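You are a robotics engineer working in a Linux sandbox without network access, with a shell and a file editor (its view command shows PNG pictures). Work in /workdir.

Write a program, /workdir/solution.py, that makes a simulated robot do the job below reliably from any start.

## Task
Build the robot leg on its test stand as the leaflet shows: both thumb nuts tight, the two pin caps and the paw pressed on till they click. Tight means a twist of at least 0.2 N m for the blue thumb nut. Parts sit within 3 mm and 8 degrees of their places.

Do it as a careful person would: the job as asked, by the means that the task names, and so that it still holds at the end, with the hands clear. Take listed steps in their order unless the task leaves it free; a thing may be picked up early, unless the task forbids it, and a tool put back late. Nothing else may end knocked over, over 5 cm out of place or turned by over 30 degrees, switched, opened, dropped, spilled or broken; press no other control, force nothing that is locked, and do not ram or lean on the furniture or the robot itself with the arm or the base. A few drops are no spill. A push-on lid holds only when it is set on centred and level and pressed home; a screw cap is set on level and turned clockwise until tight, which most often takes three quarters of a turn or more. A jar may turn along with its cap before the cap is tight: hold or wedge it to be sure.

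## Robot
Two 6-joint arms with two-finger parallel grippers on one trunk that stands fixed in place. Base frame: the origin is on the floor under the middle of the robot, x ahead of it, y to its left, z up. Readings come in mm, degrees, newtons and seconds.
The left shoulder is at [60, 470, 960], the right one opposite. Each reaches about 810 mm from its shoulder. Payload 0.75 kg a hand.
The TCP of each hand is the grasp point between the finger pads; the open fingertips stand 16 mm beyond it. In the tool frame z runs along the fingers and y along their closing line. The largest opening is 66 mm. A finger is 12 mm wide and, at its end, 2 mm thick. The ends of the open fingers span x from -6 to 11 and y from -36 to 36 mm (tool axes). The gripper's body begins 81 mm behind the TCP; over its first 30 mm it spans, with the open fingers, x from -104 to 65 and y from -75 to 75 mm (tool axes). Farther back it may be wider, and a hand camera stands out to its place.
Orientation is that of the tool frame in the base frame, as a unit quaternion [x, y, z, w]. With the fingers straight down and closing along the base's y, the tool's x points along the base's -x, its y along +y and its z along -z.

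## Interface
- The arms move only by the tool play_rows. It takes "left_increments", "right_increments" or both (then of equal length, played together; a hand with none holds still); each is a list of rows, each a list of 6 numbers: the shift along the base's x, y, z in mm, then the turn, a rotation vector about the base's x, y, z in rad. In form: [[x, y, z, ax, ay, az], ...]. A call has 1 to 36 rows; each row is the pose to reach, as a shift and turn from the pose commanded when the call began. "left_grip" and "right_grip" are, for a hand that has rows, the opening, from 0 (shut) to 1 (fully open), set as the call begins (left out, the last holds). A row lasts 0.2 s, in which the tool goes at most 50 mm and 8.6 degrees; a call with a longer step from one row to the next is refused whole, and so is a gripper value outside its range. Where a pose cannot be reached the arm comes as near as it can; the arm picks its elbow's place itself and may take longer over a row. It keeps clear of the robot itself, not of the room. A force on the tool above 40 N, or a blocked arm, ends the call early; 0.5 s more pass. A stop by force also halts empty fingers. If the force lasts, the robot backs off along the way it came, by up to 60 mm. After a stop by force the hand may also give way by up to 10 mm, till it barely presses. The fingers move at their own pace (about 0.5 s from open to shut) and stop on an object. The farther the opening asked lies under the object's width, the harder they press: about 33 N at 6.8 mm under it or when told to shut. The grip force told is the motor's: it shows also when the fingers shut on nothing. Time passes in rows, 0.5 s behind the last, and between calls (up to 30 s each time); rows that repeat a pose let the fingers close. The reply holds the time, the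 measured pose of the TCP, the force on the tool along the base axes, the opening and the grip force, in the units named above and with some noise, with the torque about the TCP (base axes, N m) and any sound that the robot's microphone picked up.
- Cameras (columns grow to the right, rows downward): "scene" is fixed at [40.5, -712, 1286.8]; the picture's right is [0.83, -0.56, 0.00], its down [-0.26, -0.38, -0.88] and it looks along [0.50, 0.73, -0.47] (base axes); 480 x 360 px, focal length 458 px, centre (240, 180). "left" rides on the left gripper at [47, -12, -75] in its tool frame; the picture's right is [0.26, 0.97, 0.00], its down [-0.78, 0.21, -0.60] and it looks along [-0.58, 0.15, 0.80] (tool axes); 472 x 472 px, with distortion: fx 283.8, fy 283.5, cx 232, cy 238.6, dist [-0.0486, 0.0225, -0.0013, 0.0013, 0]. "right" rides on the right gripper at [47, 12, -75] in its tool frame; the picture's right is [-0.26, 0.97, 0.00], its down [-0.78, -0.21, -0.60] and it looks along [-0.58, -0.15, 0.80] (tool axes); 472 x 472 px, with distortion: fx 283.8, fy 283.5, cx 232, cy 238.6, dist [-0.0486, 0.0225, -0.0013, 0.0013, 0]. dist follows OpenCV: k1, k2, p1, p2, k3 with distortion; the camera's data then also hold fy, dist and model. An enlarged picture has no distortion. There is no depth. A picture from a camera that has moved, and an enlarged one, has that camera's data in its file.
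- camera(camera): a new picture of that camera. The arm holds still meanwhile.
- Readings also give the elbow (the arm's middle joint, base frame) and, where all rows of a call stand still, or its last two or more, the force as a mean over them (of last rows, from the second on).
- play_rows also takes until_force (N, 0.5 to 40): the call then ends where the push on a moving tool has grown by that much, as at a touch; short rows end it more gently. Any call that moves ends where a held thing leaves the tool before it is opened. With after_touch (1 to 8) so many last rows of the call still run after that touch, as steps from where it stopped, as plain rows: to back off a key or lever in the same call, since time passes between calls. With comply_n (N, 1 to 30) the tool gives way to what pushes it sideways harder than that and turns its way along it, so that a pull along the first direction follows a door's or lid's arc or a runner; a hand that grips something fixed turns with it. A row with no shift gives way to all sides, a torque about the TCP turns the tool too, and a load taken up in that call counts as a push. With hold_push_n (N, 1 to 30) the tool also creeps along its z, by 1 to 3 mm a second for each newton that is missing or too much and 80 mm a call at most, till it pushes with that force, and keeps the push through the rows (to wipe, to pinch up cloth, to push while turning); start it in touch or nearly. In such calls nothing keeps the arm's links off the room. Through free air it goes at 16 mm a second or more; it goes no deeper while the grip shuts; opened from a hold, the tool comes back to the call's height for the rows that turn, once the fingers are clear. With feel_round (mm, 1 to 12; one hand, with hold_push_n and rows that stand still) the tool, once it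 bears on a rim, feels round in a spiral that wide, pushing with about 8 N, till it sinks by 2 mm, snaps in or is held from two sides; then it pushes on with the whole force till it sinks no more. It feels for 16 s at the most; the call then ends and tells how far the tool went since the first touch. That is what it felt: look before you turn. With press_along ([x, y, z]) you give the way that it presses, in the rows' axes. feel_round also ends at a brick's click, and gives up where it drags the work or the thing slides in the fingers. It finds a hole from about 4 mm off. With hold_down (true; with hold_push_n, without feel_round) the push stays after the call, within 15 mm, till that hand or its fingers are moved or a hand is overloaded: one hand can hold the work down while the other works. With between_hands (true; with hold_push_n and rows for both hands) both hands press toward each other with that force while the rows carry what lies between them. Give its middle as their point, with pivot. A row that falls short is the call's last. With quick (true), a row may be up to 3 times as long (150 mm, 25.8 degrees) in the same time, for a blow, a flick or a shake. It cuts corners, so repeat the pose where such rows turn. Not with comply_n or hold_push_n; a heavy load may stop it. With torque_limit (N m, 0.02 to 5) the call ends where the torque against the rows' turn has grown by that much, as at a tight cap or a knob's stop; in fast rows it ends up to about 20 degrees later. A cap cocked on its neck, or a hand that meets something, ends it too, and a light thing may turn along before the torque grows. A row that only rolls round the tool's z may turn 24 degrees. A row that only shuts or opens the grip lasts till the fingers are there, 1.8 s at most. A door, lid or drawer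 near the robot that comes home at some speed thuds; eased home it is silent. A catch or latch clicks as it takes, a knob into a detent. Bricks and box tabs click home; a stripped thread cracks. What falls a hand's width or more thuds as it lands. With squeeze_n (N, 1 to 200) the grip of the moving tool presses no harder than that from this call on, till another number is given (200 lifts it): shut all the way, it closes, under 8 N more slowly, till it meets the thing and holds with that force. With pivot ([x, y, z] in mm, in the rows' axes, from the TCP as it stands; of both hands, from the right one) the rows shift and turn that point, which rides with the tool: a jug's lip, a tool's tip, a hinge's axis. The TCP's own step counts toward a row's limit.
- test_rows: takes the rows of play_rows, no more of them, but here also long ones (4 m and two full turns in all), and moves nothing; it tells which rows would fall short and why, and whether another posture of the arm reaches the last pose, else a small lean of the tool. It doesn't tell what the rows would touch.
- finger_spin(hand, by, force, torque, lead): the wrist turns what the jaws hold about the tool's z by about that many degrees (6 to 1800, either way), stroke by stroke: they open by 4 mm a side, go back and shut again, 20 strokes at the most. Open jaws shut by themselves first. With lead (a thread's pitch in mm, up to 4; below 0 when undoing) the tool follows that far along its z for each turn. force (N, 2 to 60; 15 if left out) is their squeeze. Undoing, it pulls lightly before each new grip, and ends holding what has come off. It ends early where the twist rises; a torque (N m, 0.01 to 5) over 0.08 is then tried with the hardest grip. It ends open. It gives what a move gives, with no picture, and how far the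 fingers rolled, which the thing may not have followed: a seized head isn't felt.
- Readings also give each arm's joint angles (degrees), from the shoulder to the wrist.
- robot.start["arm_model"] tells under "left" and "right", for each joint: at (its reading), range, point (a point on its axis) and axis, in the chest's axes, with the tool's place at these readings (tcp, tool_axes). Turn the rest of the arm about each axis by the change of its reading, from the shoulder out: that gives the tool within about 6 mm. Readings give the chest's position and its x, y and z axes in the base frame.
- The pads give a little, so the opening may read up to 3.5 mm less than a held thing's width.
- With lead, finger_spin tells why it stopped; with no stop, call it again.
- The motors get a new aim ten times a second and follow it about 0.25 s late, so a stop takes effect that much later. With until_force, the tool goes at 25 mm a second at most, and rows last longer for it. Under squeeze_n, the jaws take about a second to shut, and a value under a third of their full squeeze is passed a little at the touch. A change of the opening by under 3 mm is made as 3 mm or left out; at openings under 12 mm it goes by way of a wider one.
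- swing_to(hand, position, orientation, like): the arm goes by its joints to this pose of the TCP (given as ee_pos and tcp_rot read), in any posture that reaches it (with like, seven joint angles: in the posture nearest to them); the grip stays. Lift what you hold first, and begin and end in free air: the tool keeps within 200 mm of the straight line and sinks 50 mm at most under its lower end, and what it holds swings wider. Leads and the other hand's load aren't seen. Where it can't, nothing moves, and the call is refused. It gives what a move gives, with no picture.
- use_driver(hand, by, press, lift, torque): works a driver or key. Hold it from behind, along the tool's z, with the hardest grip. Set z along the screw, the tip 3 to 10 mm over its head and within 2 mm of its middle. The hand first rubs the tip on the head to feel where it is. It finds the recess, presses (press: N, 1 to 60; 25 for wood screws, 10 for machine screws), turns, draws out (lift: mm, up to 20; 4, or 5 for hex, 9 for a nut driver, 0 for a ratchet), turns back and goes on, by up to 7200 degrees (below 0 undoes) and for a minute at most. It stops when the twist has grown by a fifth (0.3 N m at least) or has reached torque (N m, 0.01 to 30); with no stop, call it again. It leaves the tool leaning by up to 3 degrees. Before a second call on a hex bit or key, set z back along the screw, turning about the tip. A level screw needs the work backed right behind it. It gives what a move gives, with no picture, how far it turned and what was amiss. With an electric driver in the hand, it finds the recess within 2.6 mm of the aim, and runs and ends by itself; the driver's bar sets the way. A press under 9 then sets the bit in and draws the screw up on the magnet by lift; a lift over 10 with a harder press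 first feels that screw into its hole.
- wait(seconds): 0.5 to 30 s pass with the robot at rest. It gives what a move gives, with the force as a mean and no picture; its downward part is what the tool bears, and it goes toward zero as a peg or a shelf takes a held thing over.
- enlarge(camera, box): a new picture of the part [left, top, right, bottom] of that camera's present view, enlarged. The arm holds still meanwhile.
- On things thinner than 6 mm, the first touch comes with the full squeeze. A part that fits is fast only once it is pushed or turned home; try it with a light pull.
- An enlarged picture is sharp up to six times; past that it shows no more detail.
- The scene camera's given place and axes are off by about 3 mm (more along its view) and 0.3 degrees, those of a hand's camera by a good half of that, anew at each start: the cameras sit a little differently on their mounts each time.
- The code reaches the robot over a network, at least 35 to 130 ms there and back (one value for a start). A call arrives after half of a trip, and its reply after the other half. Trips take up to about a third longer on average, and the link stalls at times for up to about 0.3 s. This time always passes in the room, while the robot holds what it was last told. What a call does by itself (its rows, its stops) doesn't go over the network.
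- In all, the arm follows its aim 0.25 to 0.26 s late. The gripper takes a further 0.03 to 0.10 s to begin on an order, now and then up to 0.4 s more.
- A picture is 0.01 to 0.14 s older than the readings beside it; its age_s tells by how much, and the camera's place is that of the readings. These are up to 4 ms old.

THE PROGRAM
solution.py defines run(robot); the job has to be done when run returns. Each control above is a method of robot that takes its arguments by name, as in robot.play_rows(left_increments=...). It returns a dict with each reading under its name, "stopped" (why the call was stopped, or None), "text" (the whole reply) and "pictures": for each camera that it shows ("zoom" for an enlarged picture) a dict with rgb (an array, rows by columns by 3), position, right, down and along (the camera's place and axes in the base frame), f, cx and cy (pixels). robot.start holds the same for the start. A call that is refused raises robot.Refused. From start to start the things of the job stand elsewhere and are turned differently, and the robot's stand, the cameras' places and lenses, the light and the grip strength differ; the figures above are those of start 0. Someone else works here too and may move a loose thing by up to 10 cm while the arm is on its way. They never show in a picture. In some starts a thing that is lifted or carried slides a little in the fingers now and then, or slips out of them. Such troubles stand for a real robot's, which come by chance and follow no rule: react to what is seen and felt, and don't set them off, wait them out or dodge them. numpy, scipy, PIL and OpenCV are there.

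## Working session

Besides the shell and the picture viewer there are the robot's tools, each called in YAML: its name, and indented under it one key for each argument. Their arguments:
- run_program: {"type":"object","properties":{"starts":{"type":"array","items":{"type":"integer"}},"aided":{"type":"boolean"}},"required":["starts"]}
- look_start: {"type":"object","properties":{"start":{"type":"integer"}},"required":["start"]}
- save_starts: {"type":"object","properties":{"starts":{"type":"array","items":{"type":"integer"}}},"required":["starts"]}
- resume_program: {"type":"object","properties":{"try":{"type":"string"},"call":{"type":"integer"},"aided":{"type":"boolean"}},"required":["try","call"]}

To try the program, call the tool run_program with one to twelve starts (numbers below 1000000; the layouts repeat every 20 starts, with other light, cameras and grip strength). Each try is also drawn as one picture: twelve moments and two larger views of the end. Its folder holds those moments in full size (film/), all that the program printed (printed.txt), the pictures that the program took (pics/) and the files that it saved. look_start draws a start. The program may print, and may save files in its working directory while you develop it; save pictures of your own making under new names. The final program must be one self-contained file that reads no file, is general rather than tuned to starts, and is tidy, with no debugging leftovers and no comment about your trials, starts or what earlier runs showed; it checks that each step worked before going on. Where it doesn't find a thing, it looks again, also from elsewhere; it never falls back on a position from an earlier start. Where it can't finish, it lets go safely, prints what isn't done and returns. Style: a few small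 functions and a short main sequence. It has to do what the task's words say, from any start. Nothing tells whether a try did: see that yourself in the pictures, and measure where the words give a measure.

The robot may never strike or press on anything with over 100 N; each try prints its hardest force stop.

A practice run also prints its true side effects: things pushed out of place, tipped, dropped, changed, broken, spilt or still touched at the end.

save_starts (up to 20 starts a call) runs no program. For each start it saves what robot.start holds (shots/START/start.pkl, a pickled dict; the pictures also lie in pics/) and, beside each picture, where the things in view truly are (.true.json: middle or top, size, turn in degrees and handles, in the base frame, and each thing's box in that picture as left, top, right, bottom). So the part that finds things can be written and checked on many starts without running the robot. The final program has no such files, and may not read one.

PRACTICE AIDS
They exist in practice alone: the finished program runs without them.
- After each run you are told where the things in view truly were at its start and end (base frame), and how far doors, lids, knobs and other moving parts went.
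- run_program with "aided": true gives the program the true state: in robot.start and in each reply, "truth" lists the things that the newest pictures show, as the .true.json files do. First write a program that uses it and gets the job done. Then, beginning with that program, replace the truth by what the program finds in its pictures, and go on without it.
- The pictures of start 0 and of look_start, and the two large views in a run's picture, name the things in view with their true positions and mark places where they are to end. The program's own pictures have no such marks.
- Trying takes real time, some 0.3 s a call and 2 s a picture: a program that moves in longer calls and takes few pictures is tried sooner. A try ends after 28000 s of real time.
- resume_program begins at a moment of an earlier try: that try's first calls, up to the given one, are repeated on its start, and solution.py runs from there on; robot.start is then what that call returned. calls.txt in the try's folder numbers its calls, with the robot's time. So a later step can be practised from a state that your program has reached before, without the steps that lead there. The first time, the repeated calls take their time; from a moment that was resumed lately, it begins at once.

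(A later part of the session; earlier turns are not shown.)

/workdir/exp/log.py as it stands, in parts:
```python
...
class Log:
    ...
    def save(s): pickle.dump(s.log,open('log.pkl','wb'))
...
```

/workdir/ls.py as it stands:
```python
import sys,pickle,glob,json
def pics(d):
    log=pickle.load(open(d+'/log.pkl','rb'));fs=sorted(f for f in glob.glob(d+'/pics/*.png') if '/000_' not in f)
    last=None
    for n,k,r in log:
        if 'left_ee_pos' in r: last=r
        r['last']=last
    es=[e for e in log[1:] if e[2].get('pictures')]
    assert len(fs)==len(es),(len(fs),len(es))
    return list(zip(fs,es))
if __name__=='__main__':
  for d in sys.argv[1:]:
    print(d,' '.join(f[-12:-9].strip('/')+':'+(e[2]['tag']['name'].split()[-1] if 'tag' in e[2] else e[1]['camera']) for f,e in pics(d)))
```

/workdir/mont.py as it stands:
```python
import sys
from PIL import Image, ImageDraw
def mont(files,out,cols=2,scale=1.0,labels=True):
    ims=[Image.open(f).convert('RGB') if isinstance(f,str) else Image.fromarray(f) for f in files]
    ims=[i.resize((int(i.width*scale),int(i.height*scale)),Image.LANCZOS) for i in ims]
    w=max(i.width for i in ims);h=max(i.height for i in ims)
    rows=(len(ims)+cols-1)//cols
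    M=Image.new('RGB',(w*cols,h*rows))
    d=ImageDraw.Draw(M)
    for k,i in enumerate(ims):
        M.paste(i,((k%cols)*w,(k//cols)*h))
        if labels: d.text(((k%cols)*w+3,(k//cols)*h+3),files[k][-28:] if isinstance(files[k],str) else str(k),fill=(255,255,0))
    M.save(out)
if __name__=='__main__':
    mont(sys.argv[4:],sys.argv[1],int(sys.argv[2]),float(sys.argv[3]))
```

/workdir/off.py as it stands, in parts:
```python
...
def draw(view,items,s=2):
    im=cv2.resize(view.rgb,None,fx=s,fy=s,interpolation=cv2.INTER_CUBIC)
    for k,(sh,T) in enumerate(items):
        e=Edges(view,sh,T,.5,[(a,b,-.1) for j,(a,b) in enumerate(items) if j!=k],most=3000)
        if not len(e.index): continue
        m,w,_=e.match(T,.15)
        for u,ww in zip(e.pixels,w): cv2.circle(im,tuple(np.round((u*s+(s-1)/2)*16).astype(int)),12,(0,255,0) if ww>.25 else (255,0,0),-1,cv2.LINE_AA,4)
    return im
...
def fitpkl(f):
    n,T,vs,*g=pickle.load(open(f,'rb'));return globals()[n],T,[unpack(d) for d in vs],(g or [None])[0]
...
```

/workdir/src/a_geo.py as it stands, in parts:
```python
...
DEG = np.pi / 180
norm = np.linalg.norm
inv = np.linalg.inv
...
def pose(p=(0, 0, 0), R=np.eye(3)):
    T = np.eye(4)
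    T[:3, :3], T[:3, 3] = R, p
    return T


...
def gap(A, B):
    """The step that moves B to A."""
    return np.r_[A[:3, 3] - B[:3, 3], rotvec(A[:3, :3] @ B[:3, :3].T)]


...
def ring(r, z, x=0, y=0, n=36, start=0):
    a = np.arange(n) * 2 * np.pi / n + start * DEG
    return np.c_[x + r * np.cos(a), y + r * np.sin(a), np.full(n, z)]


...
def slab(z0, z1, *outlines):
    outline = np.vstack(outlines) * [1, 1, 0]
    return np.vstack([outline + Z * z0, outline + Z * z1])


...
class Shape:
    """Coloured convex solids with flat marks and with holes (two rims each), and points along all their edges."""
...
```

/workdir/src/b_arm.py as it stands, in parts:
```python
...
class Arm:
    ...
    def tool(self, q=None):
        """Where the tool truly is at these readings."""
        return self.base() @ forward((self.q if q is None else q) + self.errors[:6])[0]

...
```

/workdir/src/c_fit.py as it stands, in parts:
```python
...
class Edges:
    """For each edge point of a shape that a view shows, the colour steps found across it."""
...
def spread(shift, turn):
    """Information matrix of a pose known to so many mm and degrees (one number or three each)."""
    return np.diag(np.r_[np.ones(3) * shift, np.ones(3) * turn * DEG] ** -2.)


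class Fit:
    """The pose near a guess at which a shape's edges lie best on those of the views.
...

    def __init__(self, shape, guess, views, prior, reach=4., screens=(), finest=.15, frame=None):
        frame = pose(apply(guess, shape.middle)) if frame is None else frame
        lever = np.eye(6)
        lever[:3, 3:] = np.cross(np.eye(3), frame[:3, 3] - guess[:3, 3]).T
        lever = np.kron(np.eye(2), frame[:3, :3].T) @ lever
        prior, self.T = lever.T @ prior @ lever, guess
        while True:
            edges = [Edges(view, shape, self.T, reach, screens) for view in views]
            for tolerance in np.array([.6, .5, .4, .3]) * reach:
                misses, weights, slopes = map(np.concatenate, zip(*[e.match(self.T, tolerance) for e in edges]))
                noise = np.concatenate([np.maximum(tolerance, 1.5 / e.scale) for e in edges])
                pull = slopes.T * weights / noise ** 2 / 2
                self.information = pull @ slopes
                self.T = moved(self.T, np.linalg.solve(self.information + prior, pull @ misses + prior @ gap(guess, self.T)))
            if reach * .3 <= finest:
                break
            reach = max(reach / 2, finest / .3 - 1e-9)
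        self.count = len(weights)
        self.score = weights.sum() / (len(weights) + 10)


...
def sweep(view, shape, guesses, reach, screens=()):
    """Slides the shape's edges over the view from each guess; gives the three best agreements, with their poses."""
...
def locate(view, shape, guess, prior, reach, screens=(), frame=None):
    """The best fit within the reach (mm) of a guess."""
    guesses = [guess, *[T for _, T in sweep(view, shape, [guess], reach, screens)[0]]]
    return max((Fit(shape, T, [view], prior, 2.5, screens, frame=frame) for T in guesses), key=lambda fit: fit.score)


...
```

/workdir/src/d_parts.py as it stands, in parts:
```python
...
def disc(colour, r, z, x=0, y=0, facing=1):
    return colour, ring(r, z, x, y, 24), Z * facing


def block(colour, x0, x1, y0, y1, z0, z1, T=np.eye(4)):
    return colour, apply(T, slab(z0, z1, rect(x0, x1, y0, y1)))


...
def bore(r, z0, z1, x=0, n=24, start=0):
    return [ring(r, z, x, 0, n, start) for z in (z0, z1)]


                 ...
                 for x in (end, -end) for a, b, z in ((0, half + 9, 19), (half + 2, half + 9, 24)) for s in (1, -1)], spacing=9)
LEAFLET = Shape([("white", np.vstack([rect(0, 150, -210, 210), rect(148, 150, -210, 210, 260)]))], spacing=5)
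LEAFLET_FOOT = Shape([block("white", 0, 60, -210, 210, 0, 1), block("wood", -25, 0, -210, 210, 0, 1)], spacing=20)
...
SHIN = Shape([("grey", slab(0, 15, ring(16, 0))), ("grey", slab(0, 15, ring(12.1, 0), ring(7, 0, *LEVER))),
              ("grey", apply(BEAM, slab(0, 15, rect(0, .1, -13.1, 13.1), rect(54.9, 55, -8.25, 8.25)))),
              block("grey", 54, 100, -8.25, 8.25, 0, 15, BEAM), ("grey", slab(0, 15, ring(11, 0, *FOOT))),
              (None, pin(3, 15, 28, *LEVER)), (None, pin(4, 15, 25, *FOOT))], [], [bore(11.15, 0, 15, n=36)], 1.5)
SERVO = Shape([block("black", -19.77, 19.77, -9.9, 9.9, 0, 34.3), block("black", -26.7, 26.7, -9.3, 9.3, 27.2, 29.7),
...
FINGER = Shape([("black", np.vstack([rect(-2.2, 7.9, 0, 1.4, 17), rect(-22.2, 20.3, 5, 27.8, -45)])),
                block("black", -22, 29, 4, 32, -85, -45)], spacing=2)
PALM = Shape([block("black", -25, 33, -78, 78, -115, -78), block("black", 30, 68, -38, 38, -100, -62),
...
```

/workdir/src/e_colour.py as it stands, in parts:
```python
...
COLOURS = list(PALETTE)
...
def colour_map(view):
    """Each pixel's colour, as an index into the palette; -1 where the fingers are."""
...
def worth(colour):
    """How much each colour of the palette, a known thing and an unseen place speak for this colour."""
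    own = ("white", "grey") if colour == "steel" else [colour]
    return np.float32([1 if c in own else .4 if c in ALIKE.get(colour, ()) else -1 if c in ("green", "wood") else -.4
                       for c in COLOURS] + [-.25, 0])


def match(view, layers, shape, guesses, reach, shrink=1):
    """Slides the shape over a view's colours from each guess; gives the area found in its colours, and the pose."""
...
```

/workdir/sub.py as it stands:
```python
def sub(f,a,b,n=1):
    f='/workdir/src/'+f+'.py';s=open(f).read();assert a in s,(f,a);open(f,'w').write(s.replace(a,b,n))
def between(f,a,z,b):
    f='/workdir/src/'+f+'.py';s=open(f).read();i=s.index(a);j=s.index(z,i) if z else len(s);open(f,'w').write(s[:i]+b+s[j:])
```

View /workdir/v/a.png

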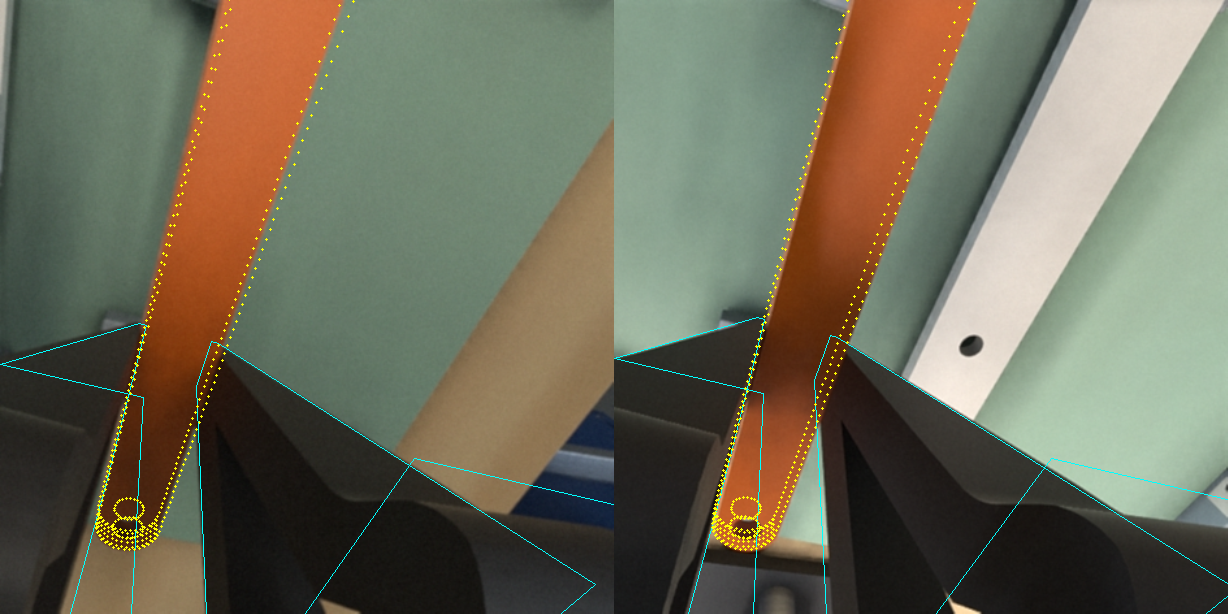

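```bash
cd /workdir; cat src/e_colour.py src/g_plan.py
```

```text
# ---------------------------------------------------------------- finding things by their colours

# brightness, red over green and blue over green (logarithms), against the green of the boards
PALETTE = dict(green=(0, 0, 0), wood=(.08, .28, -.12), black=(-.85, .15, .11), white=(.3, .17, .07),
               grey=(-.1, .1, .14), slate=(-.54, .03, .23), blue=(-.25, -.22, .55), orange=(-.3, .7, -.52),
               purple=(-.78, .44, .5), brass=(-.2, .36, -.38))
ALIKE = dict(black=["slate", "purple"], slate=["black", "grey"], white=["grey"], grey=["white", "slate"], purple=["black"],
             brass=["orange", "wood"], orange=["brass"], blue=["slate"], steel=["slate", "black"])
COLOURS = list(PALETTE)


def tones(rgb):
    x = np.log(cv2.GaussianBlur(rgb.astype("f4"), (0, 0), .8) + 10)
    return np.dstack([x.mean(2), x[..., 0] - x[..., 1], x[..., 2] - x[..., 1]])


def board_green(views):
    """The tone of the boards in one camera's views of the table."""
    seen = np.vstack([tones(view.rgb)[:230:3, ::3].reshape(-1, 3) for view in views])
    seen = seen[seen[:, 0] > np.percentile(seen[:, 0], 35)]
    green = np.median(seen[seen[:, 1:].sum(1) < np.percentile(seen[:, 1:].sum(1), 15)], 0)
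    for _ in range(3):
        green = np.median(seen[norm(seen[:, 1:] - green[1:], axis=1) < .08], 0)
    return green


def paint(view, shape, T, shrink=1):
    """The shape's coloured faces as polygons in the view, the nearest last."""
    eye, polygons = view.T[:3, 3], []
    faces = sorted(zip(shape.colours, shape.solids), key=lambda solid: apply(T, solid[1])[:, 2].max())
    faces += [(c, points) for c, points, normal in shape.marks if T[:3, :3] @ normal @ (eye - apply(T, points[0])) > 0]
    for colour, points in faces:
        c = apply(inv(view.T) @ T, points)
        front, back = c[c[:, 2] > 20, None], c[c[:, 2] <= 20]
        if len(front):
            cuts = front + (back - front) * (20 - front[..., 2:]) / (back[:, 2:] - front[..., 2:])
            c = np.vstack([front[:, 0], cuts.reshape(-1, 3)])
            pixels = (c[:, :2] / c[:, 2:] * view.f + view.centre) / shrink
            polygons.append((colour or "steel", cv2.convexHull(pixels.round().astype("i4"))))
    return polygons


def colour_map(view):
    """Each pixel's colour, as an index into the palette; -1 where the fingers are."""
    if view.colours is None:
        tone, palette = tones(view.rgb) - view.arm.green, np.array(list(PALETTE.values()), "f4")
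        ground = (norm(tone[..., None, 1:] - palette[:2, 1:], axis=3).min(2) < .05) & (tone[..., 0] > -.7)
        if ground.mean() > .05:
            tone[..., 0] -= np.median(tone[ground, 0])
        view.colours = np.argmin([np.square((tone - p) * np.float32([.25, 1, 1])).sum(2) for p in palette], 0).astype("i2")
        ahead = view.T[:3, 3] + 150 * unit(view.rays(np.mgrid[2:view.size[1]:4, 2:view.size[0]:4][::-1].transpose(1, 2, 0)))
        shown = view.shows(ahead.reshape(-1, 3), border=0).reshape(ahead.shape[:2])
        view.colours[cv2.resize(shown.astype("u1"), tuple(view.size), interpolation=cv2.INTER_NEAREST) == 0] = -1
    return view.colours


def unexplained(view, known):
    """The view's colours, with -2 where they belong to a known thing."""
    colours = colour_map(view).copy()
    for thing in known:
        for colour, polygon in paint(view, thing.shape, thing.T):
            mask = cv2.fillConvexPoly(np.zeros(colours.shape, "u1"), polygon, 1)
            mask = cv2.polylines(mask, [polygon], True, 1, int(view.f / 55)) > 0
            if colour != "green":
                colours[mask & (worth(colour)[colours] > 0) if colour == "black" else mask] = -2
    return colours


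def worth(colour):
    """How much each colour of the palette, a known thing and an unseen place speak for this colour."""
    own = ("white", "grey") if colour == "steel" else [colour]
    return np.float32([1 if c in own else .4 if c in ALIKE.get(colour, ()) else -1 if c in ("green", "wood") else -.4
                       for c in COLOURS] + [-.25, 0])


def match(view, layers, shape, guesses, reach, shrink=1):
    """Slides the shape over a view's colours from each guess; gives the area found in its colours, and the pose."""
    maps, results = {}, []
    for T in guesses:
        middle = apply(T, shape.middle)
        pixel, c = view.project(middle)
        scale = view.f / max(c[2], 50) / shrink
        r, rim = int(reach * scale) + 1, int(min(12, shape.radius / 4) * scale) + 1
        faces = paint(view, shape, T, shrink)
        corners = np.vstack([polygon for _, polygon in faces])[:, 0]
        low = np.maximum(corners.min(0) - rim, -r)
        size = np.maximum(np.minimum(corners.max(0) + rim + 1, view.size // shrink + r) - low, 1)
        colours = list(dict(faces))
        labels = np.zeros(size[::-1], "u1")
        for colour, polygon in faces:
            cv2.fillConvexPoly(labels, polygon - low.astype("i4"), colours.index(colour) + 1)
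        halo = (cv2.dilate(labels, np.ones((2 * rim + 1,) * 2, "u1")) > 0) & (labels == 0)
        score = -1e-3 * norm(np.mgrid[-r:r + 1, -r:r + 1], axis=0) / r * (labels > 0).sum()
        for k, colour in enumerate(colours):
            if colour not in maps:
                votes = worth(colour)[np.array(layers)]
                votes = np.float32(votes.sum(0) / (np.count_nonzero(votes, 0) + .5))
                maps[colour] = cv2.blur(votes, (shrink, shrink))[::shrink, ::shrink]
            part = cv2.warpAffine(maps[colour], np.c_[np.eye(2), r - low], tuple(map(int, size + 2 * r)))
            score += cv2.matchTemplate(part, np.float32(labels == k + 1), cv2.TM_CCORR)
            if k == 0:
                score -= cv2.matchTemplate(np.maximum(part, 0), np.float32(halo), cv2.TM_CCORR)
        shift = (np.array(np.unravel_index(score.argmax(), score.shape)[::-1]) - r) * shrink
        results.append((score.max() / scale ** 2, pose(view.on_level(pixel + shift, middle[2]) - middle) @ T))
    return results


class Overview(View):
    """The table from high above, pieced together from several views."""

    def __init__(self, views, known=(), grain=4):
        self.T = pose((490, 80, TABLE + 4000), np.diag([1., -1, -1]))
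        self.f, self.size = 4000 / grain, np.array([620, 1200]) // grain
        self.centre, self.maps = self.size / 2, [(view, unexplained(view, known)) for view in views]
        self.table = np.ones(self.size[::-1], "u1")
        if known:
            layers = self.layers(0)
            bare = np.isin(layers, (0, 1)).sum(0) > (layers != -1).sum(0) / 2
            bare = cv2.morphologyEx(bare.astype("u1"), cv2.MORPH_OPEN, np.ones((15, 15)))
            if bare.any():
                self.table = cv2.erode(cv2.fillConvexPoly(bare, cv2.convexHull(np.argwhere(bare)[:, ::-1]), 1), np.ones((15, 15)))

    def layers(self, height):
        """What each view shows at this height over the table, where it looks down steeply enough."""
        level, layers = self.on_level(np.indices(self.size).T, TABLE + height), []
        for view, colours in self.maps:
            layers.append(cv2.remap(colours, view.project(level)[0].astype("f4"), None, cv2.INTER_NEAREST, borderValue=-1))
            layers[-1][unit(view.T[:3, 3] - level)[..., 2] < .5] = -1
        return np.where(self.table, layers, COLOURS.index("wood"))

    def find(self, shape, x, y, reach, yaws, heights=(8,)):
        guesses = [flat(x, y, TABLE, yaw) @ pose(-shape.middle * [1, 1, 0]) for yaw in yaws]
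        return max([found for z in heights for found in match(self, self.layers(z), shape, guesses, reach)], key=first)


def recognise(kind, views, point, known, ground):
    """How well a part of this kind, somewhere near a point, can agree with two views, and at which pose."""
    shape, eyes = kind.shape, np.array([view.T[:3, 3] for view in views])
    layers = [[unexplained(view, known)] for view in views]
    screens = [(thing.shape, thing.T, -.1) for thing in known]

    def unsupported(T):
        sunk, afloat = ground.depths(T, shape.corners, (-3, 6)) * np.array([1, -1])
        return max(sunk - 3, afloat - 9, 0)

    def cross(one, other):
        rays = unit(np.array([apply(T, shape.middle) for _, T in (one, other)]) - eyes)
        ends = eyes + rays * np.linalg.lstsq(rays.T * [1, -1], eyes[1] - eyes[0], rcond=None)[0][:, None]
        T = pose(ends.mean(0), one[1][:3, :3]) @ pose(-shape.middle)
        return (one[0] + other[0]) / (1 + (norm(ends[0] - ends[1]) + unsupported(T)) ** 2 / 64), T

    def rate(guesses, reach):
        found = [sweep(view, shape, guesses, reach, screens if reach < 9 else ()) if kind.round else
                 zip(match(view, layer, shape, guesses, reach, int(view.f / 160) + 1)) for view, layer in zip(views, layers)]
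        return sorted([max(itertools.starmap(cross, itertools.product(*pair)), key=first) for pair in zip(*found)], key=first)

    def polish(T, turn, bonus):
        score, T = agree(shape, T, views, spread(3, turn), screens)
        return score * bonus / (1 + unsupported(T) / 4), T

    rated, fits = rate([pose(point, R) @ pose(-shape.middle) for R in kind.attitudes], 22), []
    while rated and len(fits) < 12:
        T = rated[-1][1]
        rated = [pair for pair in rated if kind.angle(pair[1], T) > 35]
        for step in 10, 5, 5, 2.5:
            T = rate([T @ about(shape.middle, axis * step * DEG) for axis in (0 * X, X, -X, Y, -Y, Z, -Z)], 3)[-1][1]
        fits.append(polish(T, 12, 1))
        T = fits[-1][1]
        if abs(T[2, 2]) > .985:
            level = about(apply(T, shape.middle), rotvec(swing(T[:3, 2] * np.sign(T[2, 2]), Z))) @ T
            fits.append(polish(level, (.01, .01, 3), 1.15))
    return max(fits, key=first)


# ---------------------------------------------------------------- choosing grips


def turns(axis, step, point=(0, 0, 0)):
    return np.array([about(point, axis * a * DEG) for a in range(0, 360, step)])


class Kind:
    """A kind of part: the ways to grip it, and the poses in which it looks and fits the same (twins).

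    A pinch is its middle, the closing line's yaw, the part's width there, and the length and height of the faces.
    """

    def __init__(self, shape, pinches, twins=np.eye(4)[None]):
        self.shape, self.twins, self.round = shape, twins, len(twins) > 8
        if self.round:
            ups = [rot(X * tilt * DEG) @ Z for tilt in (0, 180, 90, 20, 40, 65, 120, 150)]
        elif shape.radius < 50:
            ups = [Z, -Z, *[up for a in np.arange(1, 7) * np.pi / 7 for up in ring(np.sin(a), np.cos(a), n=int(7 * np.sin(a)) * 2)]]
        else:
            ups = [Z, -Z, Y, -Y]
        self.attitudes = [T[:3, :3] @ swing(up, Z) for up in ups
                          for T in turns(Z, 360 if self.round and abs(up[2]) > .99 else 20 if shape.radius < 50 else 8)]
        grips = []
        for (rank, (middle, yaw, width, length, height)), turn in itertools.product(enumerate(pinches), turns(Y, 10)):
            R = rot(Z * (yaw - 90) * DEG) @ turn[:3, :3]
            face = np.array([(x, 0, z) for x in np.arange(-length / 2, length / 2 + .1, 2)
                             for z in np.arange(.5 - height / 2, height / 2)]) @ turn[:3, :3]
            for x, z in itertools.product((-2, 3, 8), (17, 15, 13.5, 12, 10, 8, 5, 1)):
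                u, _, w = (face + (x, 0, z)).T
                depth = np.min([16.5 - w, w + 6, u + 2.2 - .3 * (w - 17), 7.9 - .2 * (w - 17) - u], 0)
                held = np.clip(depth / 2 + .5, 0, 1).sum() / min(length / 2 + 1, 4)
                if held > 3:
                    cost = .03 * max(9 - held, 0) ** 2 + .01 * abs(x - 3) + .01 * abs(z - 9) + .1 * rank + 3 * (width < 10)
                    grips.append((pose(middle - R @ (x, 0, z), R), width, cost))
        grips = [grip for grip in grips if self.clears_hand(*grip[:2])]
        self.grips, self.widths, self.costs = map(np.array, zip(*grips))
        if not self.round:
            self.grips = np.vstack([self.grips, self.grips @ flat(6, 0, 0, 180)])
            self.widths, self.costs = np.tile(self.widths, 2), np.tile(self.costs, 2)

    def angle(self, A, B):
        """By how many degrees two poses of the part differ."""
        cosine = ((A[:3, :3] @ self.twins[:, :3, :3] * B[:3, :3]).sum((1, 2)).max() - 1) / 2
        return np.arccos(np.clip(cosine, -1, 1)) / DEG

    def clears_hand(self, grip, width):
        points = apply(inv(grip), self.shape.probes[::3])
        return self.round or PALM.distance(points).min() > 4 and not any(
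            FINGER.inside(apply(inv(T), points)).any() for T in fingers(width + 2))


def either_side(shape, twins=np.eye(4)[None]):
    return np.vstack([twins, twins @ about(shape.middle, X * np.pi)])


ROUND = turns(Z, 15)
KINDS = dict(
    frame=Kind(FRAME, [((x, 0, 4), 90, w, 16, 8) for x, w in ((60, 35), (85, 34.2), (125, 31.2))]),
    servo=Kind(SERVO, [((0, 0, 25), 90, 19.8, 30, 17), ((0, 0, 12), 0, 39.5, 18, 22),
                       *[((10, 0, 39.7), yaw, 8, 4.6, 8) for yaw in (25, 85, 145)]]),
    crank=Kind(CRANK, [((0, 0, 4), 25, 19, 0, 8)]),
    bearing=Kind(BEARING, [((0, 0, 3.5), 90, 22, 0, 7)], either_side(BEARING, ROUND)),
    shin=Kind(SHIN, [((0, 0, 7.5), yaw, 32, 0, 15) for yaw in (45, 25, 65)] + [((46, -38.6, 8), 50, 16.6, 10, 14)]),
    rod=Kind(ROD, [((x, 0, 3), 90, 14, 16, 6) for x in (57.5, 37.5, 77.5)], either_side(ROD, turns(Z, 180, ROD.middle))),
    cap=Kind(CAP, [((0, 0, 5), 90, 16, 0, 9)], ROUND),
    spacer=Kind(SPACER, [((0, 0, z), 90, 15.1, 0, 12) for z in (14, 6)], either_side(SPACER, ROUND)),
    cover=Kind(COVER, [((x, 0, 3), 90, 25, 16, 6) for x in (60, 83, 120)], either_side(COVER)),
    nut=Kind(NUT, [((0, 0, 10), 90, 25.8, 0, 9)], ROUND),
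    paw=Kind(PAW, [((0, 0, 7), 90, 32, 0, 13)], ROUND))

SLACK = 7           # by how much the fingers open beyond a part's width
SKIN = np.array([(x + (z - 17) * dx, y + (17 - z) * dy, z) for z in (17, 14.5, 12, 8, 4, -1, -7, -14, -22, -32, -45)
                 for x, dx in ((-2.5, .32), (3, .06), (8.2, -.2)) for y, dy in ((0, .05), (1.8, .43))])
HAND = np.vstack([SKIN, SKIN + Y * 33, SKIN * [1, -1, 1] - Y * 33, PALM.probes])


class Ground:
    """How high things stand on the table, cell by cell, also grown sideways by some margins."""
    CORNER, SIZE = np.array([100, -620]), (850, 1350)

    def __init__(self, things):
        heights = np.full(self.SIZE, TABLE, "f4")
        for thing in things:
            for solid, planes in zip(thing.shape.solids, thing.shape.planes):
                outline = (apply(thing.T, solid)[:, :2] - self.CORNER).round().astype("i4")
                low, high = outline.min(0).clip(0, self.SIZE), (outline.max(0) + 1).clip(0, self.SIZE)
                if (high > low).all():
                    covered = cv2.fillConvexPoly(np.zeros(high - low, "u1"), cv2.convexHull((outline - low)[:, ::-1].astype("i4")), 1)
                    cells = np.argwhere(covered) + low
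                    roofs = planes @ inv(thing.T)
                    roofs = roofs[roofs[:, 2] > .2]
                    top = (-((cells + self.CORNER) @ roofs[:, :2].T + roofs[:, 3]) / roofs[:, 2]).min(1, initial=apply(thing.T, solid)[:, 2].max())
                    np.maximum.at(heights, tuple(cells.T), top)
        self.grown = {r: cv2.dilate(heights, cv2.getStructuringElement(cv2.MORPH_ELLIPSE if r < 9 else cv2.MORPH_RECT, (2 * r + 1,) * 2))
                      for r in (1, 3, 6, 10, 25)}
        self.grown[-3] = cv2.erode(heights, np.ones((7, 7)))

    def depths(self, T, points, margins):
        """How far each pose would have to rise for these points of it to clear everything, for each margin."""
        points = T[..., :3, :3].astype("f4") @ points.swapaxes(-1, -2).astype("f4") + T[..., :3, 3:].astype("f4")
        i, j = [(points[..., k, :] - (self.CORNER[k] - .5).astype("f4")).astype("i4").clip(0, self.SIZE[k] - 1) for k in (0, 1)]
        cells = i * self.SIZE[1] + j
        return [(self.grown[r].take(cells) - points[..., 2, :]).max(-1) for r in margins]

    def crowding(self, T, widths, slack, drop=0):
        """What it costs that the hand comes near things at these poses, and by how much it has to stay higher."""
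        open_finger = SKIN + Y * (widths[:, None, None] + slack) / 2
        tips = SKIN[:18] + Y * widths[:, None, None] / 2
        points = np.concatenate([open_finger, tips], 1)
        tight, near, wide = self.depths(T, np.concatenate([points, points * [1, -1, 1]], 1), (1, 3, 6))
        palm, = self.depths(T, PALM.probes, [10])
        rise = np.maximum(np.maximum(tight + 1, palm + 3), 0)
        cost = .25 * rise + .2 * (near + 1 - rise).clip(0, 4) + .05 * (wide + 1 - rise).clip(0, 4) + .04 * (palm + 15 - rise).clip(0)
        return np.where(rise > drop, np.inf, cost), rise


def strain(arm, T):
    """What it costs the arm to work at these poses and above them; infinite where it can't."""
    cost = 0
    for rise in 0, 55:
        q = arm.joints(pose(Z * rise) @ T)
        spare = np.minimum(q - LOWEST_JOINTS, HIGHEST_JOINTS - q)
        cost = cost + np.where(spare.min(-1) > 0, ((1 - spare / [10, 10, 30, 25, 15, 12]).clip(0) ** 2).sum(-1), np.inf)
    wrist = T[..., :3, 3] - 200 * T[..., :3, 2]
    from_trunk = np.hypot(wrist[..., 0] - 170, (abs(wrist[..., 1]) - 200).clip(0))
    cost = cost + np.where((from_trunk > 75) & (wrist[..., 0] > 100), (1 - (from_trunk - 75) / 30).clip(0) ** 2, np.inf)
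    sight = -(T[..., 2, :3] @ unit(Z * 13 - arm.seat[:3, 3]))
    return cost + 1.5 * (1 + T[..., 2, 2]) + 3 * (.85 - sight).clip(0) ** 2 + .15 * (q[..., 3] / 90) ** 2


def options(arms, ground, kind, T, grips, widths, drop=0):
    """For each arm and grip, the least cost of holding the part so at T, with the tool's pose and its rise."""
    tools = T @ kind.twins[:, None] @ grips
    costs, rises = np.full((len(arms), *tools.shape[:2]), np.inf), np.zeros(tools.shape[:2])
    chosen = (tools[..., 2, 2] < -.4) & (abs(tools[..., 2, 1]) < np.maximum(abs(tools[..., 2, 1]).min() + .15, .2))
    if chosen.any():
        costs[:, chosen] = [strain(arm, tools[chosen]) for arm in arms]
        chosen = np.isfinite(costs).any(0)
    if chosen.any():
        crowding, rises[chosen] = ground.crowding(tools[chosen], np.broadcast_to(widths, chosen.shape)[chosen], SLACK, drop)
        costs[:, chosen] += crowding
    best = costs.argmin(1), np.arange(len(grips))
    return costs.min(1), tools[best], rises[best]
```

```bash
cd /workdir; ./sh 031_start75 3 5 150 | ./sq 150; ./sh 031_start67 7 8 150 | ./sq 150;  ./sh 031_start67 14 15 150 | ./sq 150; ./sh 031_start70 11 12 150 | ./sq 150 | head -20
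```

```text
STATE 3 call 305 t 554 cpu 180
route bearing [1.5] [.7 1.1]
#39 measure bearing .65 376 [.2 -.3 .3 -.3 -.2 -.1]
 at grip right [.2 -.5 1.3 -.3 -.2 -.1] tilt 40 [-2 0 15]
 shut 20.3 22 33.1 [.6 -0 1]
#40 in hand bearing .58 /.60 285 [-.7 -.2 -.4 .1 .4 .4] 20.3
#41 in hand bearing .65 /.60 286 [-.1 -0 -0 0 .2 .1] 20.3
#42 measure frame .44 152 [-.9 1.1 .4 0 0 .1]
 guides [-.5 1.1 .4] rise 0 tilt 40
 settled [.5 2.3 33.2] [-7.1, -7.1, .9]
 pre [-.9 -1.6 20.6] [3.1, 1.9, 1.1]
 pre [.2 .9 25.4] [-3.3, -2.2, 1.2]
 r0.5 [-.3 2 21] [1.2, 1, 4.2]
 r1 [-3 .6 20.3] [-5.5, -5.1, 3.4]
 r1.4 [.1 .5 19.8] [-1.5, -1.1, 4.9]
 r1.8 [-.9 2.1 20.5] [2.1, 1.7, 1]
 r2.3 [-.1 .5 19] [-.3, 1.3, 5.2]
 r0 [.5 2.7 19.9] [-.4, .6, 3]
#43 in hand bearing .59 /.60 286 [-.1 -.1 .3 0 -2.3 0] 20.3
#44 measure frame .18 141 [.7 .9 -.1 0 -0 -0]
 guides [.6 .9 -.1] rise 0 tilt 40
 settled [-1.6 -.5 25.4] [8.8, 7.8, -2.1]
 pre [1 1 27.9] [-5.1, -4.4, 1.3]
 pre [.3 1.1 26.8] [-3, -2.8, 1.7]
 r0.5 [.1 1.5 20.3] [1.2, .8, 2.7]
 r1 [.1 .7 20.7] [-.4, -1.8, 1.4]
 r1.4 [-1.2 .5 19.3] [-.6, -1.1, 3.3]
 r1.8 [1.7 -.1 19.8] [1.7, -.1, 2.8]
 r2.3 [-.3 -2.3 14.6] [-.6, -1.3, 3.7]
 lower 0 [0 0 14.6] [-.6, -1.3, 3.7]
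 stand .53 956 [-0 .1 -0]
#45 inspect frame .48 /.68 [-.3 .2 10.5 0 .6 .8] [5.2 1.3 .2] TRUE [0 0 3]
 poke left 0 [2.3 -1.2 .1 0 -.2 -.2]
 press 3 [-1.4 .9 -4.5] [-1.6, 2.5, 1.7]
 stand .52 810 [-.2 -0 0]
#46 inspect frame .47 /.68 [-.2 .8 .5 -.1 .8 .4] [0 .1 .1] TRUE [0 0 0]
 stand .51 592 [.1 -.1 0]
#47 inspect bearing .56 /.60 [.2 .4 -.1] [-.1 -.2 .1] TRUE [-1 0 0]
STATE 4 call 385 t 636 cpu 191
route shin [.5] [.4 .6]
#48 measure shin .47 273 [0 .3 .8 .1 -0 0]
 at grip left [-.4 .1 -.5 0 .1 .2] tilt 20 [-26.7 22.1 -2.7]
 shut 30.9 32 33.2 [-.4 -.3 -.7]
#49 in hand shin .17 /.55 417 [-1 1.6 -1.3 -.1 -.3 .3] 30.9
TROUBLE the shin is not clearly seen in the fingers
 down [-.1 0 .9 -0 .5 -.1]
#50 identify shin .55 [307.5 101.4 754.3] 0
route shin [.5] [.4 .6]
#51 measure shin .49 282 [-.1 0 .6 .1 .2 -0]
 at grip left [-.3 -.1 .2 .3 .2 -0] tilt 20 [-26.7 22.1 -2.7]
 shut 30.9 32 33 [-.7 -.3 .4]
#52 in hand shin .46 /.55 429 [-.7 0 -.6 -.4 -.2 1.7] 30.9
#53 in hand shin .45 /.55 428 [-.1 .1 -.2 -.1 .2 -0] 30.9
#54 measure bearing .6 140 [.1 .6 .1 -0 0 -0]
#55 measure stand .46 121 [-1 -0 -.4 -0 0 .1]
 guides [.1 .6 .1 -.5 -.1 -.2] rise 0 tilt 21
 settled [.5 .1 9.3 .8 -.1 9.2] [8.5, -8.6, -2.3]
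 pre [1 -.2 4.2 1.1 -.3 4.3] [3.8, -4.3, .7]
 pre [.1 -.8 6.2 .4 -1 6.6] [-4.3, 5.6, 0]
 r0.5 [.5 -.8 2.7 .5 -.8 2.9] [.2, -1.2, 1.6]
 r1 [1.2 -.8 2 1.3 -.9 2.1] [1.4, -1.2, -.1]
 lower 0 [-.1 0 2 .1 -0 2.1] [1.4, -1.2, -.1]
 stand .48 771 [.2 .3 -.1]
#56 inspect frame .48 /.68 [.1 .4 1.3 -.4 .5 .3] [.5 -.1 -.3] TRUE [0 0 0]
 stand .52 648 [-.3 -.1 .1]
#57 inspect shin .53 /.55 [-1 -.6 -.2 -.8 -.7 0] [-.1 .2 .2] TRUE [1 -2 0]
STATE 5 call 451 t 696 cpu 204
STATE 7 call 426 t 696 cpu 189
route cap [8.4 1.9] [.3 2.9]
#58 measure cap .69 194 [-.9 .7 .4 -.1 -.1 -.1]
 at grip right [.3 .1 -.1 -.1 .1 -.8] tilt 10 [-2 0 13.3]
 shut 14.9 16 33.6 [1.6 .1 .4]
#59 in hand cap .54 /.68 132 [-.8 .4 -.5 0 0 -0] 14.9
 down [.2 .2 1.3 .2 -0 -.2]
#60 identify cap .55 [252.2 39.5 745.5] 0
route cap [3.8 2.1] [.3 2.9]
#61 measure cap .65 192 [-.4 0 .3 0 -.1 -.1]
 at grip right [0 -.8 .5 -.1 -.1 -0] tilt 10 [-2 -0 13.3]
 shut 14.6 16 33 [0 -1.2 .2]
#62 in hand cap .59 /.66 125 [-0 .3 .2 0 .2 -0] 14.6
 down [-.1 .6 1.1 -0 0 0]
#63 identify cap .55 [261.1 99.6 745.7] 0
route cap [.4] [.3 2.9]
#64 measure cap .59 192 [-.1 .3 .6 -.2 -.1 -.2]
 at grip left [-.3 -.4 .6 0 .1 -0] tilt 10 [3 -0 13.3]
 shut 14.9 16 33.2 [0 -1.1 .9]
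#65 in hand cap .49 /.55 104 [-.7 .5 -.1 -.1 -.1 -.1] 14.9
#66 in hand cap .6 /.55 104 [0 0 -0 -0 0 -0] 14.9
#67 measure rod .48 125 [-1.3 1.8 .2 0 -0 .3]
 guides [-1.3 1.8 .2] rise 0 tilt 10
 settled [-.1 .1 12.3] [.4, -1.2, 2]
 r0.5 [.3 .2 3.1] [.8, -1, 1.2]
 press 3 [-.3 .3 -1.4] [-3.7, 2.4, 5.1]
 heard snap
 press 6 [-.4 -.2 -2.8] [-4.8, 2.9, 9.9]
 stand .46 445 [.3 .1 0]
#68 inspect cap .55 /.55 [-1.1 2 1] [-0 -.8 .1] TRUE [-2 0 1]
STATE 8 call 511 t 776 cpu 203
STATE 14 call 957 t 1532 cpu 241
route paw [0] [0 0]
#107 measure paw .51 283 [-.2 -.1 .1 .1 -.1 .4]
 at grip right [.4 .5 -1.3 -.2 -.2 -.2] tilt 0 [3 -0 10.3]
 shut 29.7 32 32.3 [1 1.3 -1.2]
#108 in hand paw .32 /.67 224 [-.7 0 1.5 -.2 -1.3 .1] 29.7
#109 in hand paw .3 /.67 224 [-.1 -0 .2 -.1 -0 0] 29.7
#110 measure shin .59 197 [-.6 -.3 .3 -0 0 .9]
 guides [.7 -1.2 .3] rise 0 tilt 2
 settled [.1 -.6 14.3] [-3.6, -6.5, 1]
 r0.5 [-1.4 .3 7.4] [.3, .5, 3]
 press 3 [-0 -.4 -3.6] [1.9, 2, 2.2]
 press 6 [-.2 -.4 -7.3] [-3.9, -6.3, 6.5]
 heard snap
 press 9 [.1 -.3 -8.5] [-2.2, -4.2, 16.7]
 stand .44 606 [.6 .1 -.1]
#111 inspect paw .54 /.67 [0 -.8 .5] [.1 -.6 -.1] TRUE [0 0 0]
STATE 15 call 996 t 1589 cpu 244
STATE 11 call 750 t 1018 cpu 256
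route cover [1] [1 inf]
#87 measure cover .82 312 [-0 .3 1 .1 -0 0]
 at grip left [.5 .1 .6 .2 -.1 .3] tilt 0 [-20.5 -0 15]
 shut 23.8 25 27 [.1 -0 .4]
#88 in hand cover .71 /.81 257 [.9 -.4 .9 0 -.2 .1] 23.8
STOP stopped in row 9 (left hand): the held thing left the tool; the commanded pose is now the measured one
TROUBLE the left arm stopped: stopped in row 9 (left hand): the held thing left the tool; the commanded pose is now the measured one
#89 identify cover 0 [456.9 350.4 812.4] 9
area cover 3108
#90 identify cover .76 [452.3 266.4 761.7] 7
route cover [1.2] [1 inf]
#91 measure cover .82 247 [-.2 .2 .8 .2 0 0]
 at grip left [.6 -.6 -.2 -.1 -.2 .2] tilt 8 [39.5 0 15]
 shut 23.8 25 27.2 [1.5 -.4 -.1]
#92 in hand cover .73 /.76 192 [.7 -1.5 .5 -.1 -.2 -.5] 23.8
#93 in hand cover .69 /.76 191 [.1 -.1 -.4 -.1 .1 -0] 23.8
#94 measure stand .59 136 [0 .1 -0 0 0 -.1]
#95 measure stand .48 98 [-.3 .1 0 -0 0 0]
 guides [0 .1 -0 -.3 .2 0] rise 2.8 tilt 0
```

```bash
cd /workdir; ls runs/031_start75 | grep -v "^fit\|^state"; python mont.py v/a.png 3 0.9 runs/031_start75/fit049.jpg runs/031_start75/fit052.jpg runs/031_start75/fit044.jpg; tail -5 runs/031_start75/printed.txt | cut -c1-300
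```

```text
calls.txt
film
film.png
log.pkl
out.txt
pics
printed.txt
solution.py
Trying again: the shin is not clearly seen in the fingers.
```

View /workdir/v/a.png

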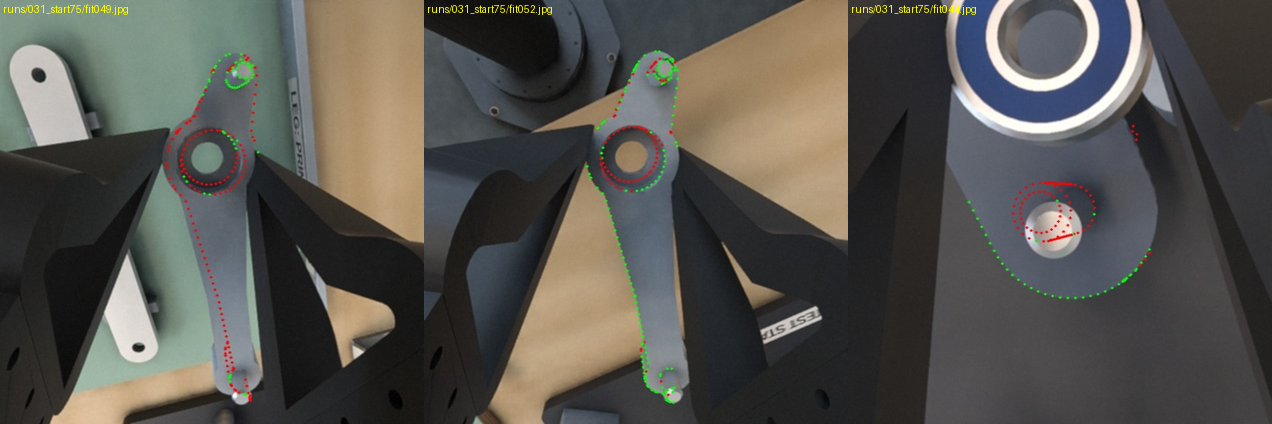

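```bash
cd /workdir; ./sh 031_start61 6 7 150 | ./sq 150 | tail -32; ./sh 031_start67 7 8 | head -0; cat sh sq rep mk
```

```text
 shut 12.9 14 32.7 [-.2 .4 -0]
#76 in hand rod .55 /.85 108 [-5.3 -1.4 -2.2 -.1 -.6 .1] 12.9
#77 in hand rod .57 /.85 108 [-3 -.2 -1 -.1 -.5 .1] 12.9
#78 measure crank .32 33 [-1.9 -.6 1.3 0 0 0]
#79 measure shin .52 192 [-.3 0 .2 0 0 -.4]
 guides [-1.9 -.6 1.3 -.1 .1 .2] rise 0 tilt 1
 settled [.1 -.1 17.7 .1 -.2 17.8] [-7, 6.3, -1.1]
 r0.5 [.6 -1.1 12.3 .6 -1.1 13.1] [.3, .1, 3.5]
 r1 [.2 -.5 12.9 .2 -.8 12.7] [-7.1, 7.5, 1.9]
 r1.4 [.1 -.1 10.6 .1 -.2 10.7] [2, -3.9, 3.4]
 r1.8 [0 -.9 9.5 0 -.6 9.6] [1.6, -1.2, 1.9]
 lower 3 [.6 -.5 6.1 .6 -0 5.9] [-2.9, 2.7, 9.5]
 stand .37 577 [-.1 .4 -.2]
#80 inspect rod .31 /.85 [1 -1.2 9.2 .5 -1 19.5] [-10.8 -4.9 -.4] TRUE [13 -4 8]
NOT SEATED
#81 identify rod .13 [482.4 105.5 748.1] 0
area rod -1
area rod -1
area rod -1
area rod -1
area rod -1
area rod -1
TROUBLE no rod is to be seen
area rod 10
#82 identify rod .13 [831.7 -487.2 758] 174
area rod -1
area rod -1
area rod -1
area rod -1
area rod -1
TROUBLE no rod is to be seen
GIVE UP 6 the rod could not be fitted
#!/bin/sh
# sh run from to
sed -n "/^STATE $2 /,/^STATE $3 /p" runs/$1*/out.txt | sed 's/  */ /g; s/\[ /[/g; s/ \]/]/g; s/ None//g' | cut -c1-${4:-150}
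#!/bin/sh
sed 's/  */ /g; s/\[ /[/g; s/ \]/]/g; s/ None//g; s/\([0-9]\)\.0\b/\1/g; s/\([0-9]\)\.\([] ]\)/\1\2/g; s/\b0\././g' | cut -c1-${1:-150}
#!/bin/sh
# rep RUN : one-line digest per start
for d in runs/$1_*; do echo "== $d $(grep -c STATE $d/out.txt) $(grep STATE $d/out.txt | tail -1)"; grep -E "^STATE|TROUBLE|NOT|STOP|GIVE|CRASH|END|DONE|poke|twist|heard" $d/out.txt | awk '/^STATE/{s=$2;next}{print s":"$0}' | ./sq ${2:-110}; done
#!/bin/sh
cat src/*.py exp/log.py exp/$1.py > solution.py; python -c "import ast;ast.parse(open('solution.py').read())"
```

```bash
cd /workdir; cat > e.py <<'E'
from sub import *
sub('d_parts','block("black", -22, 29, 4, 32, -85, -45)','block("black", -22, 29, 7, 32, -85, -45)')
sub('d_parts','[], [bore(11.15, 0, 15, n=36)], 1.5)','[],\n             [bore(11.15, 9, 15, n=36), bore(11.15, 0, 5, n=36), bore(5.5, 5, 9)], 1.5)')
sub('d_parts','LEAFLET = Shape([("white", ','LEAFLET = Shape([(None, ')
sub('c_fit','finest=.15, frame=None):','finest=.15, frame=None, start=None):')
sub('c_fit','prior, self.T = lever.T @ prior @ lever, guess','prior, self.T = lever.T @ prior @ lever, guess if start is None else start')
sub('c_fit','''    guesses = [guess, *[T for _, T in sweep(view, shape, [guess], reach, screens)[0]]]
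    return max((Fit(shape, T, [view], prior, 2.5, screens, frame=frame) for T in guesses), key=lambda fit: fit.score)''',
'''    starts = [guess, *[T for _, T in sweep(view, shape, [guess], reach, screens)[0]]]
    fits = [Fit(shape, guess, [view], prior, 2.5, screens, frame=frame, start=T) for T in starts]
    return max(fits, key=lambda fit: fit.score - .005 * norm(gap(fit.T, guess)[:3]))''')
sub('e_colour','''    """The view's colours, with -2 where they belong to a known thing."""
    colours = colour_map(view).copy()
''','''    """The view's colours, with -2 where they may belong to a known thing."""
    colours = colour_map(view).copy()
    vivid = np.isin(colours, [COLOURS.index(colour) for colour in ("orange", "blue", "white")])
''')
sub('e_colour','''            if colour != "green":
                colours[mask & (worth(colour)[colours] > 0) if colour == "black" else mask] = -2
''','''            if colour not in ("green", "steel"):
                mask &= (worth(colour)[colours] > 0) | ~(vivid | (colour == "black"))
            if colour != "green":
                colours[mask] = -2
''')
E
python e.py; cat > t2.py <<'E'
from off import *
for f in sys.argv[1:]:
    sh,T,vs,g=fitpkl(f);v=vs[-1]
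    fit=locate(v,sh,g,spread((2,1,2),(.7,1.5,1.5)),6,frame=v.tool@pose(Z*12))
    print(f,round(fit.score,2),fit.count,gap(inv(v.tool)@fit.T,inv(v.tool)@g)/[1,1,1,DEG,DEG,DEG])
    Image.fromarray(draw(v,[(sh,fit.T)],1)).save('v/f%s.png'%f[-7:-4])
E
python t2.py runs/031_start61/fit058.pkl runs/031_start61/fit064.pkl runs/031_start75/fit049.pkl runs/031_start75/fit052.pkl; python mont.py v/a.png 3 1 v/f058.png v/f049.png v/f052.png
```

```text
runs/031_start61/fit058.pkl 0.51 141 [-0.2  -1.49 -0.08 -0.3   0.03 -0.52]
runs/031_start61/fit064.pkl 0.46 142 [-0.85 -0.57 -1.62 -0.02  0.43 -0.22]
runs/031_start75/fit049.pkl 0.19 454 [-0.87  0.06 -0.76 -0.   -0.64  0.2 ]
runs/031_start75/fit052.pkl 0.49 484 [-0.72  0.04 -0.7  -0.46 -0.1   1.69]
```

View /workdir/v/a.png

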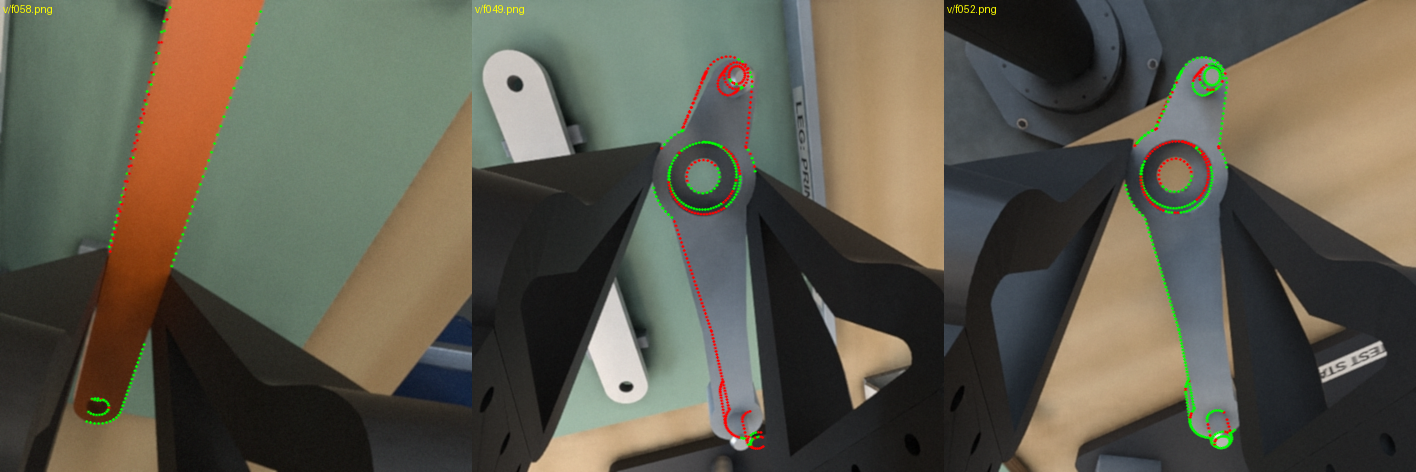

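```bash
cd /workdir; cat > t3.py <<'E'
from off import *
import re
fs=[f'{d}/fit{int(m.group(1)):03d}.pkl' for d in glob.glob('runs/031*') for l in open(d+'/out.txt') for m in [re.match(r'#(\d+) (in hand|measure) shin 0\.[4-9]',l)] if m]
D=[fitpkl(f) for f in fs];print(len(D))
for z in (7.5,8,8.5,9,9.5):
    row=[]
    for r in (4.6,4.8,5,5.2,5.4,5.6,5.8,6,6.3):
        sh=Shape([(None,slab(-50,-49,ring(.1,0)))],[disc(None,r,z)]);s=[]
        for _,T,vs,g in D:
            e=Edges(vs[-1],sh,T,1.,[(SHIN,T,-.1)] if 0 else [])
            if len(e.index)>10: s.append(e.match(T,.15)[1].mean())
        row.append(np.mean(s))
    print(z,np.array(row))
E
python t3.py
```

```text
30
7.5 [0.07 0.08 0.11 0.11 0.16 0.22 0.31 0.22 0.17]
8 [0.07 0.08 0.12 0.12 0.14 0.2  0.32 0.26 0.17]
8.5 [0.08 0.09 0.11 0.11 0.13 0.19 0.32 0.33 0.14]
9 [0.09 0.09 0.1  0.1  0.12 0.19 0.31 0.4  0.1 ]
9.5 [0.09 0.09 0.09 0.1  0.11 0.2  0.32 0.39 0.11]
```

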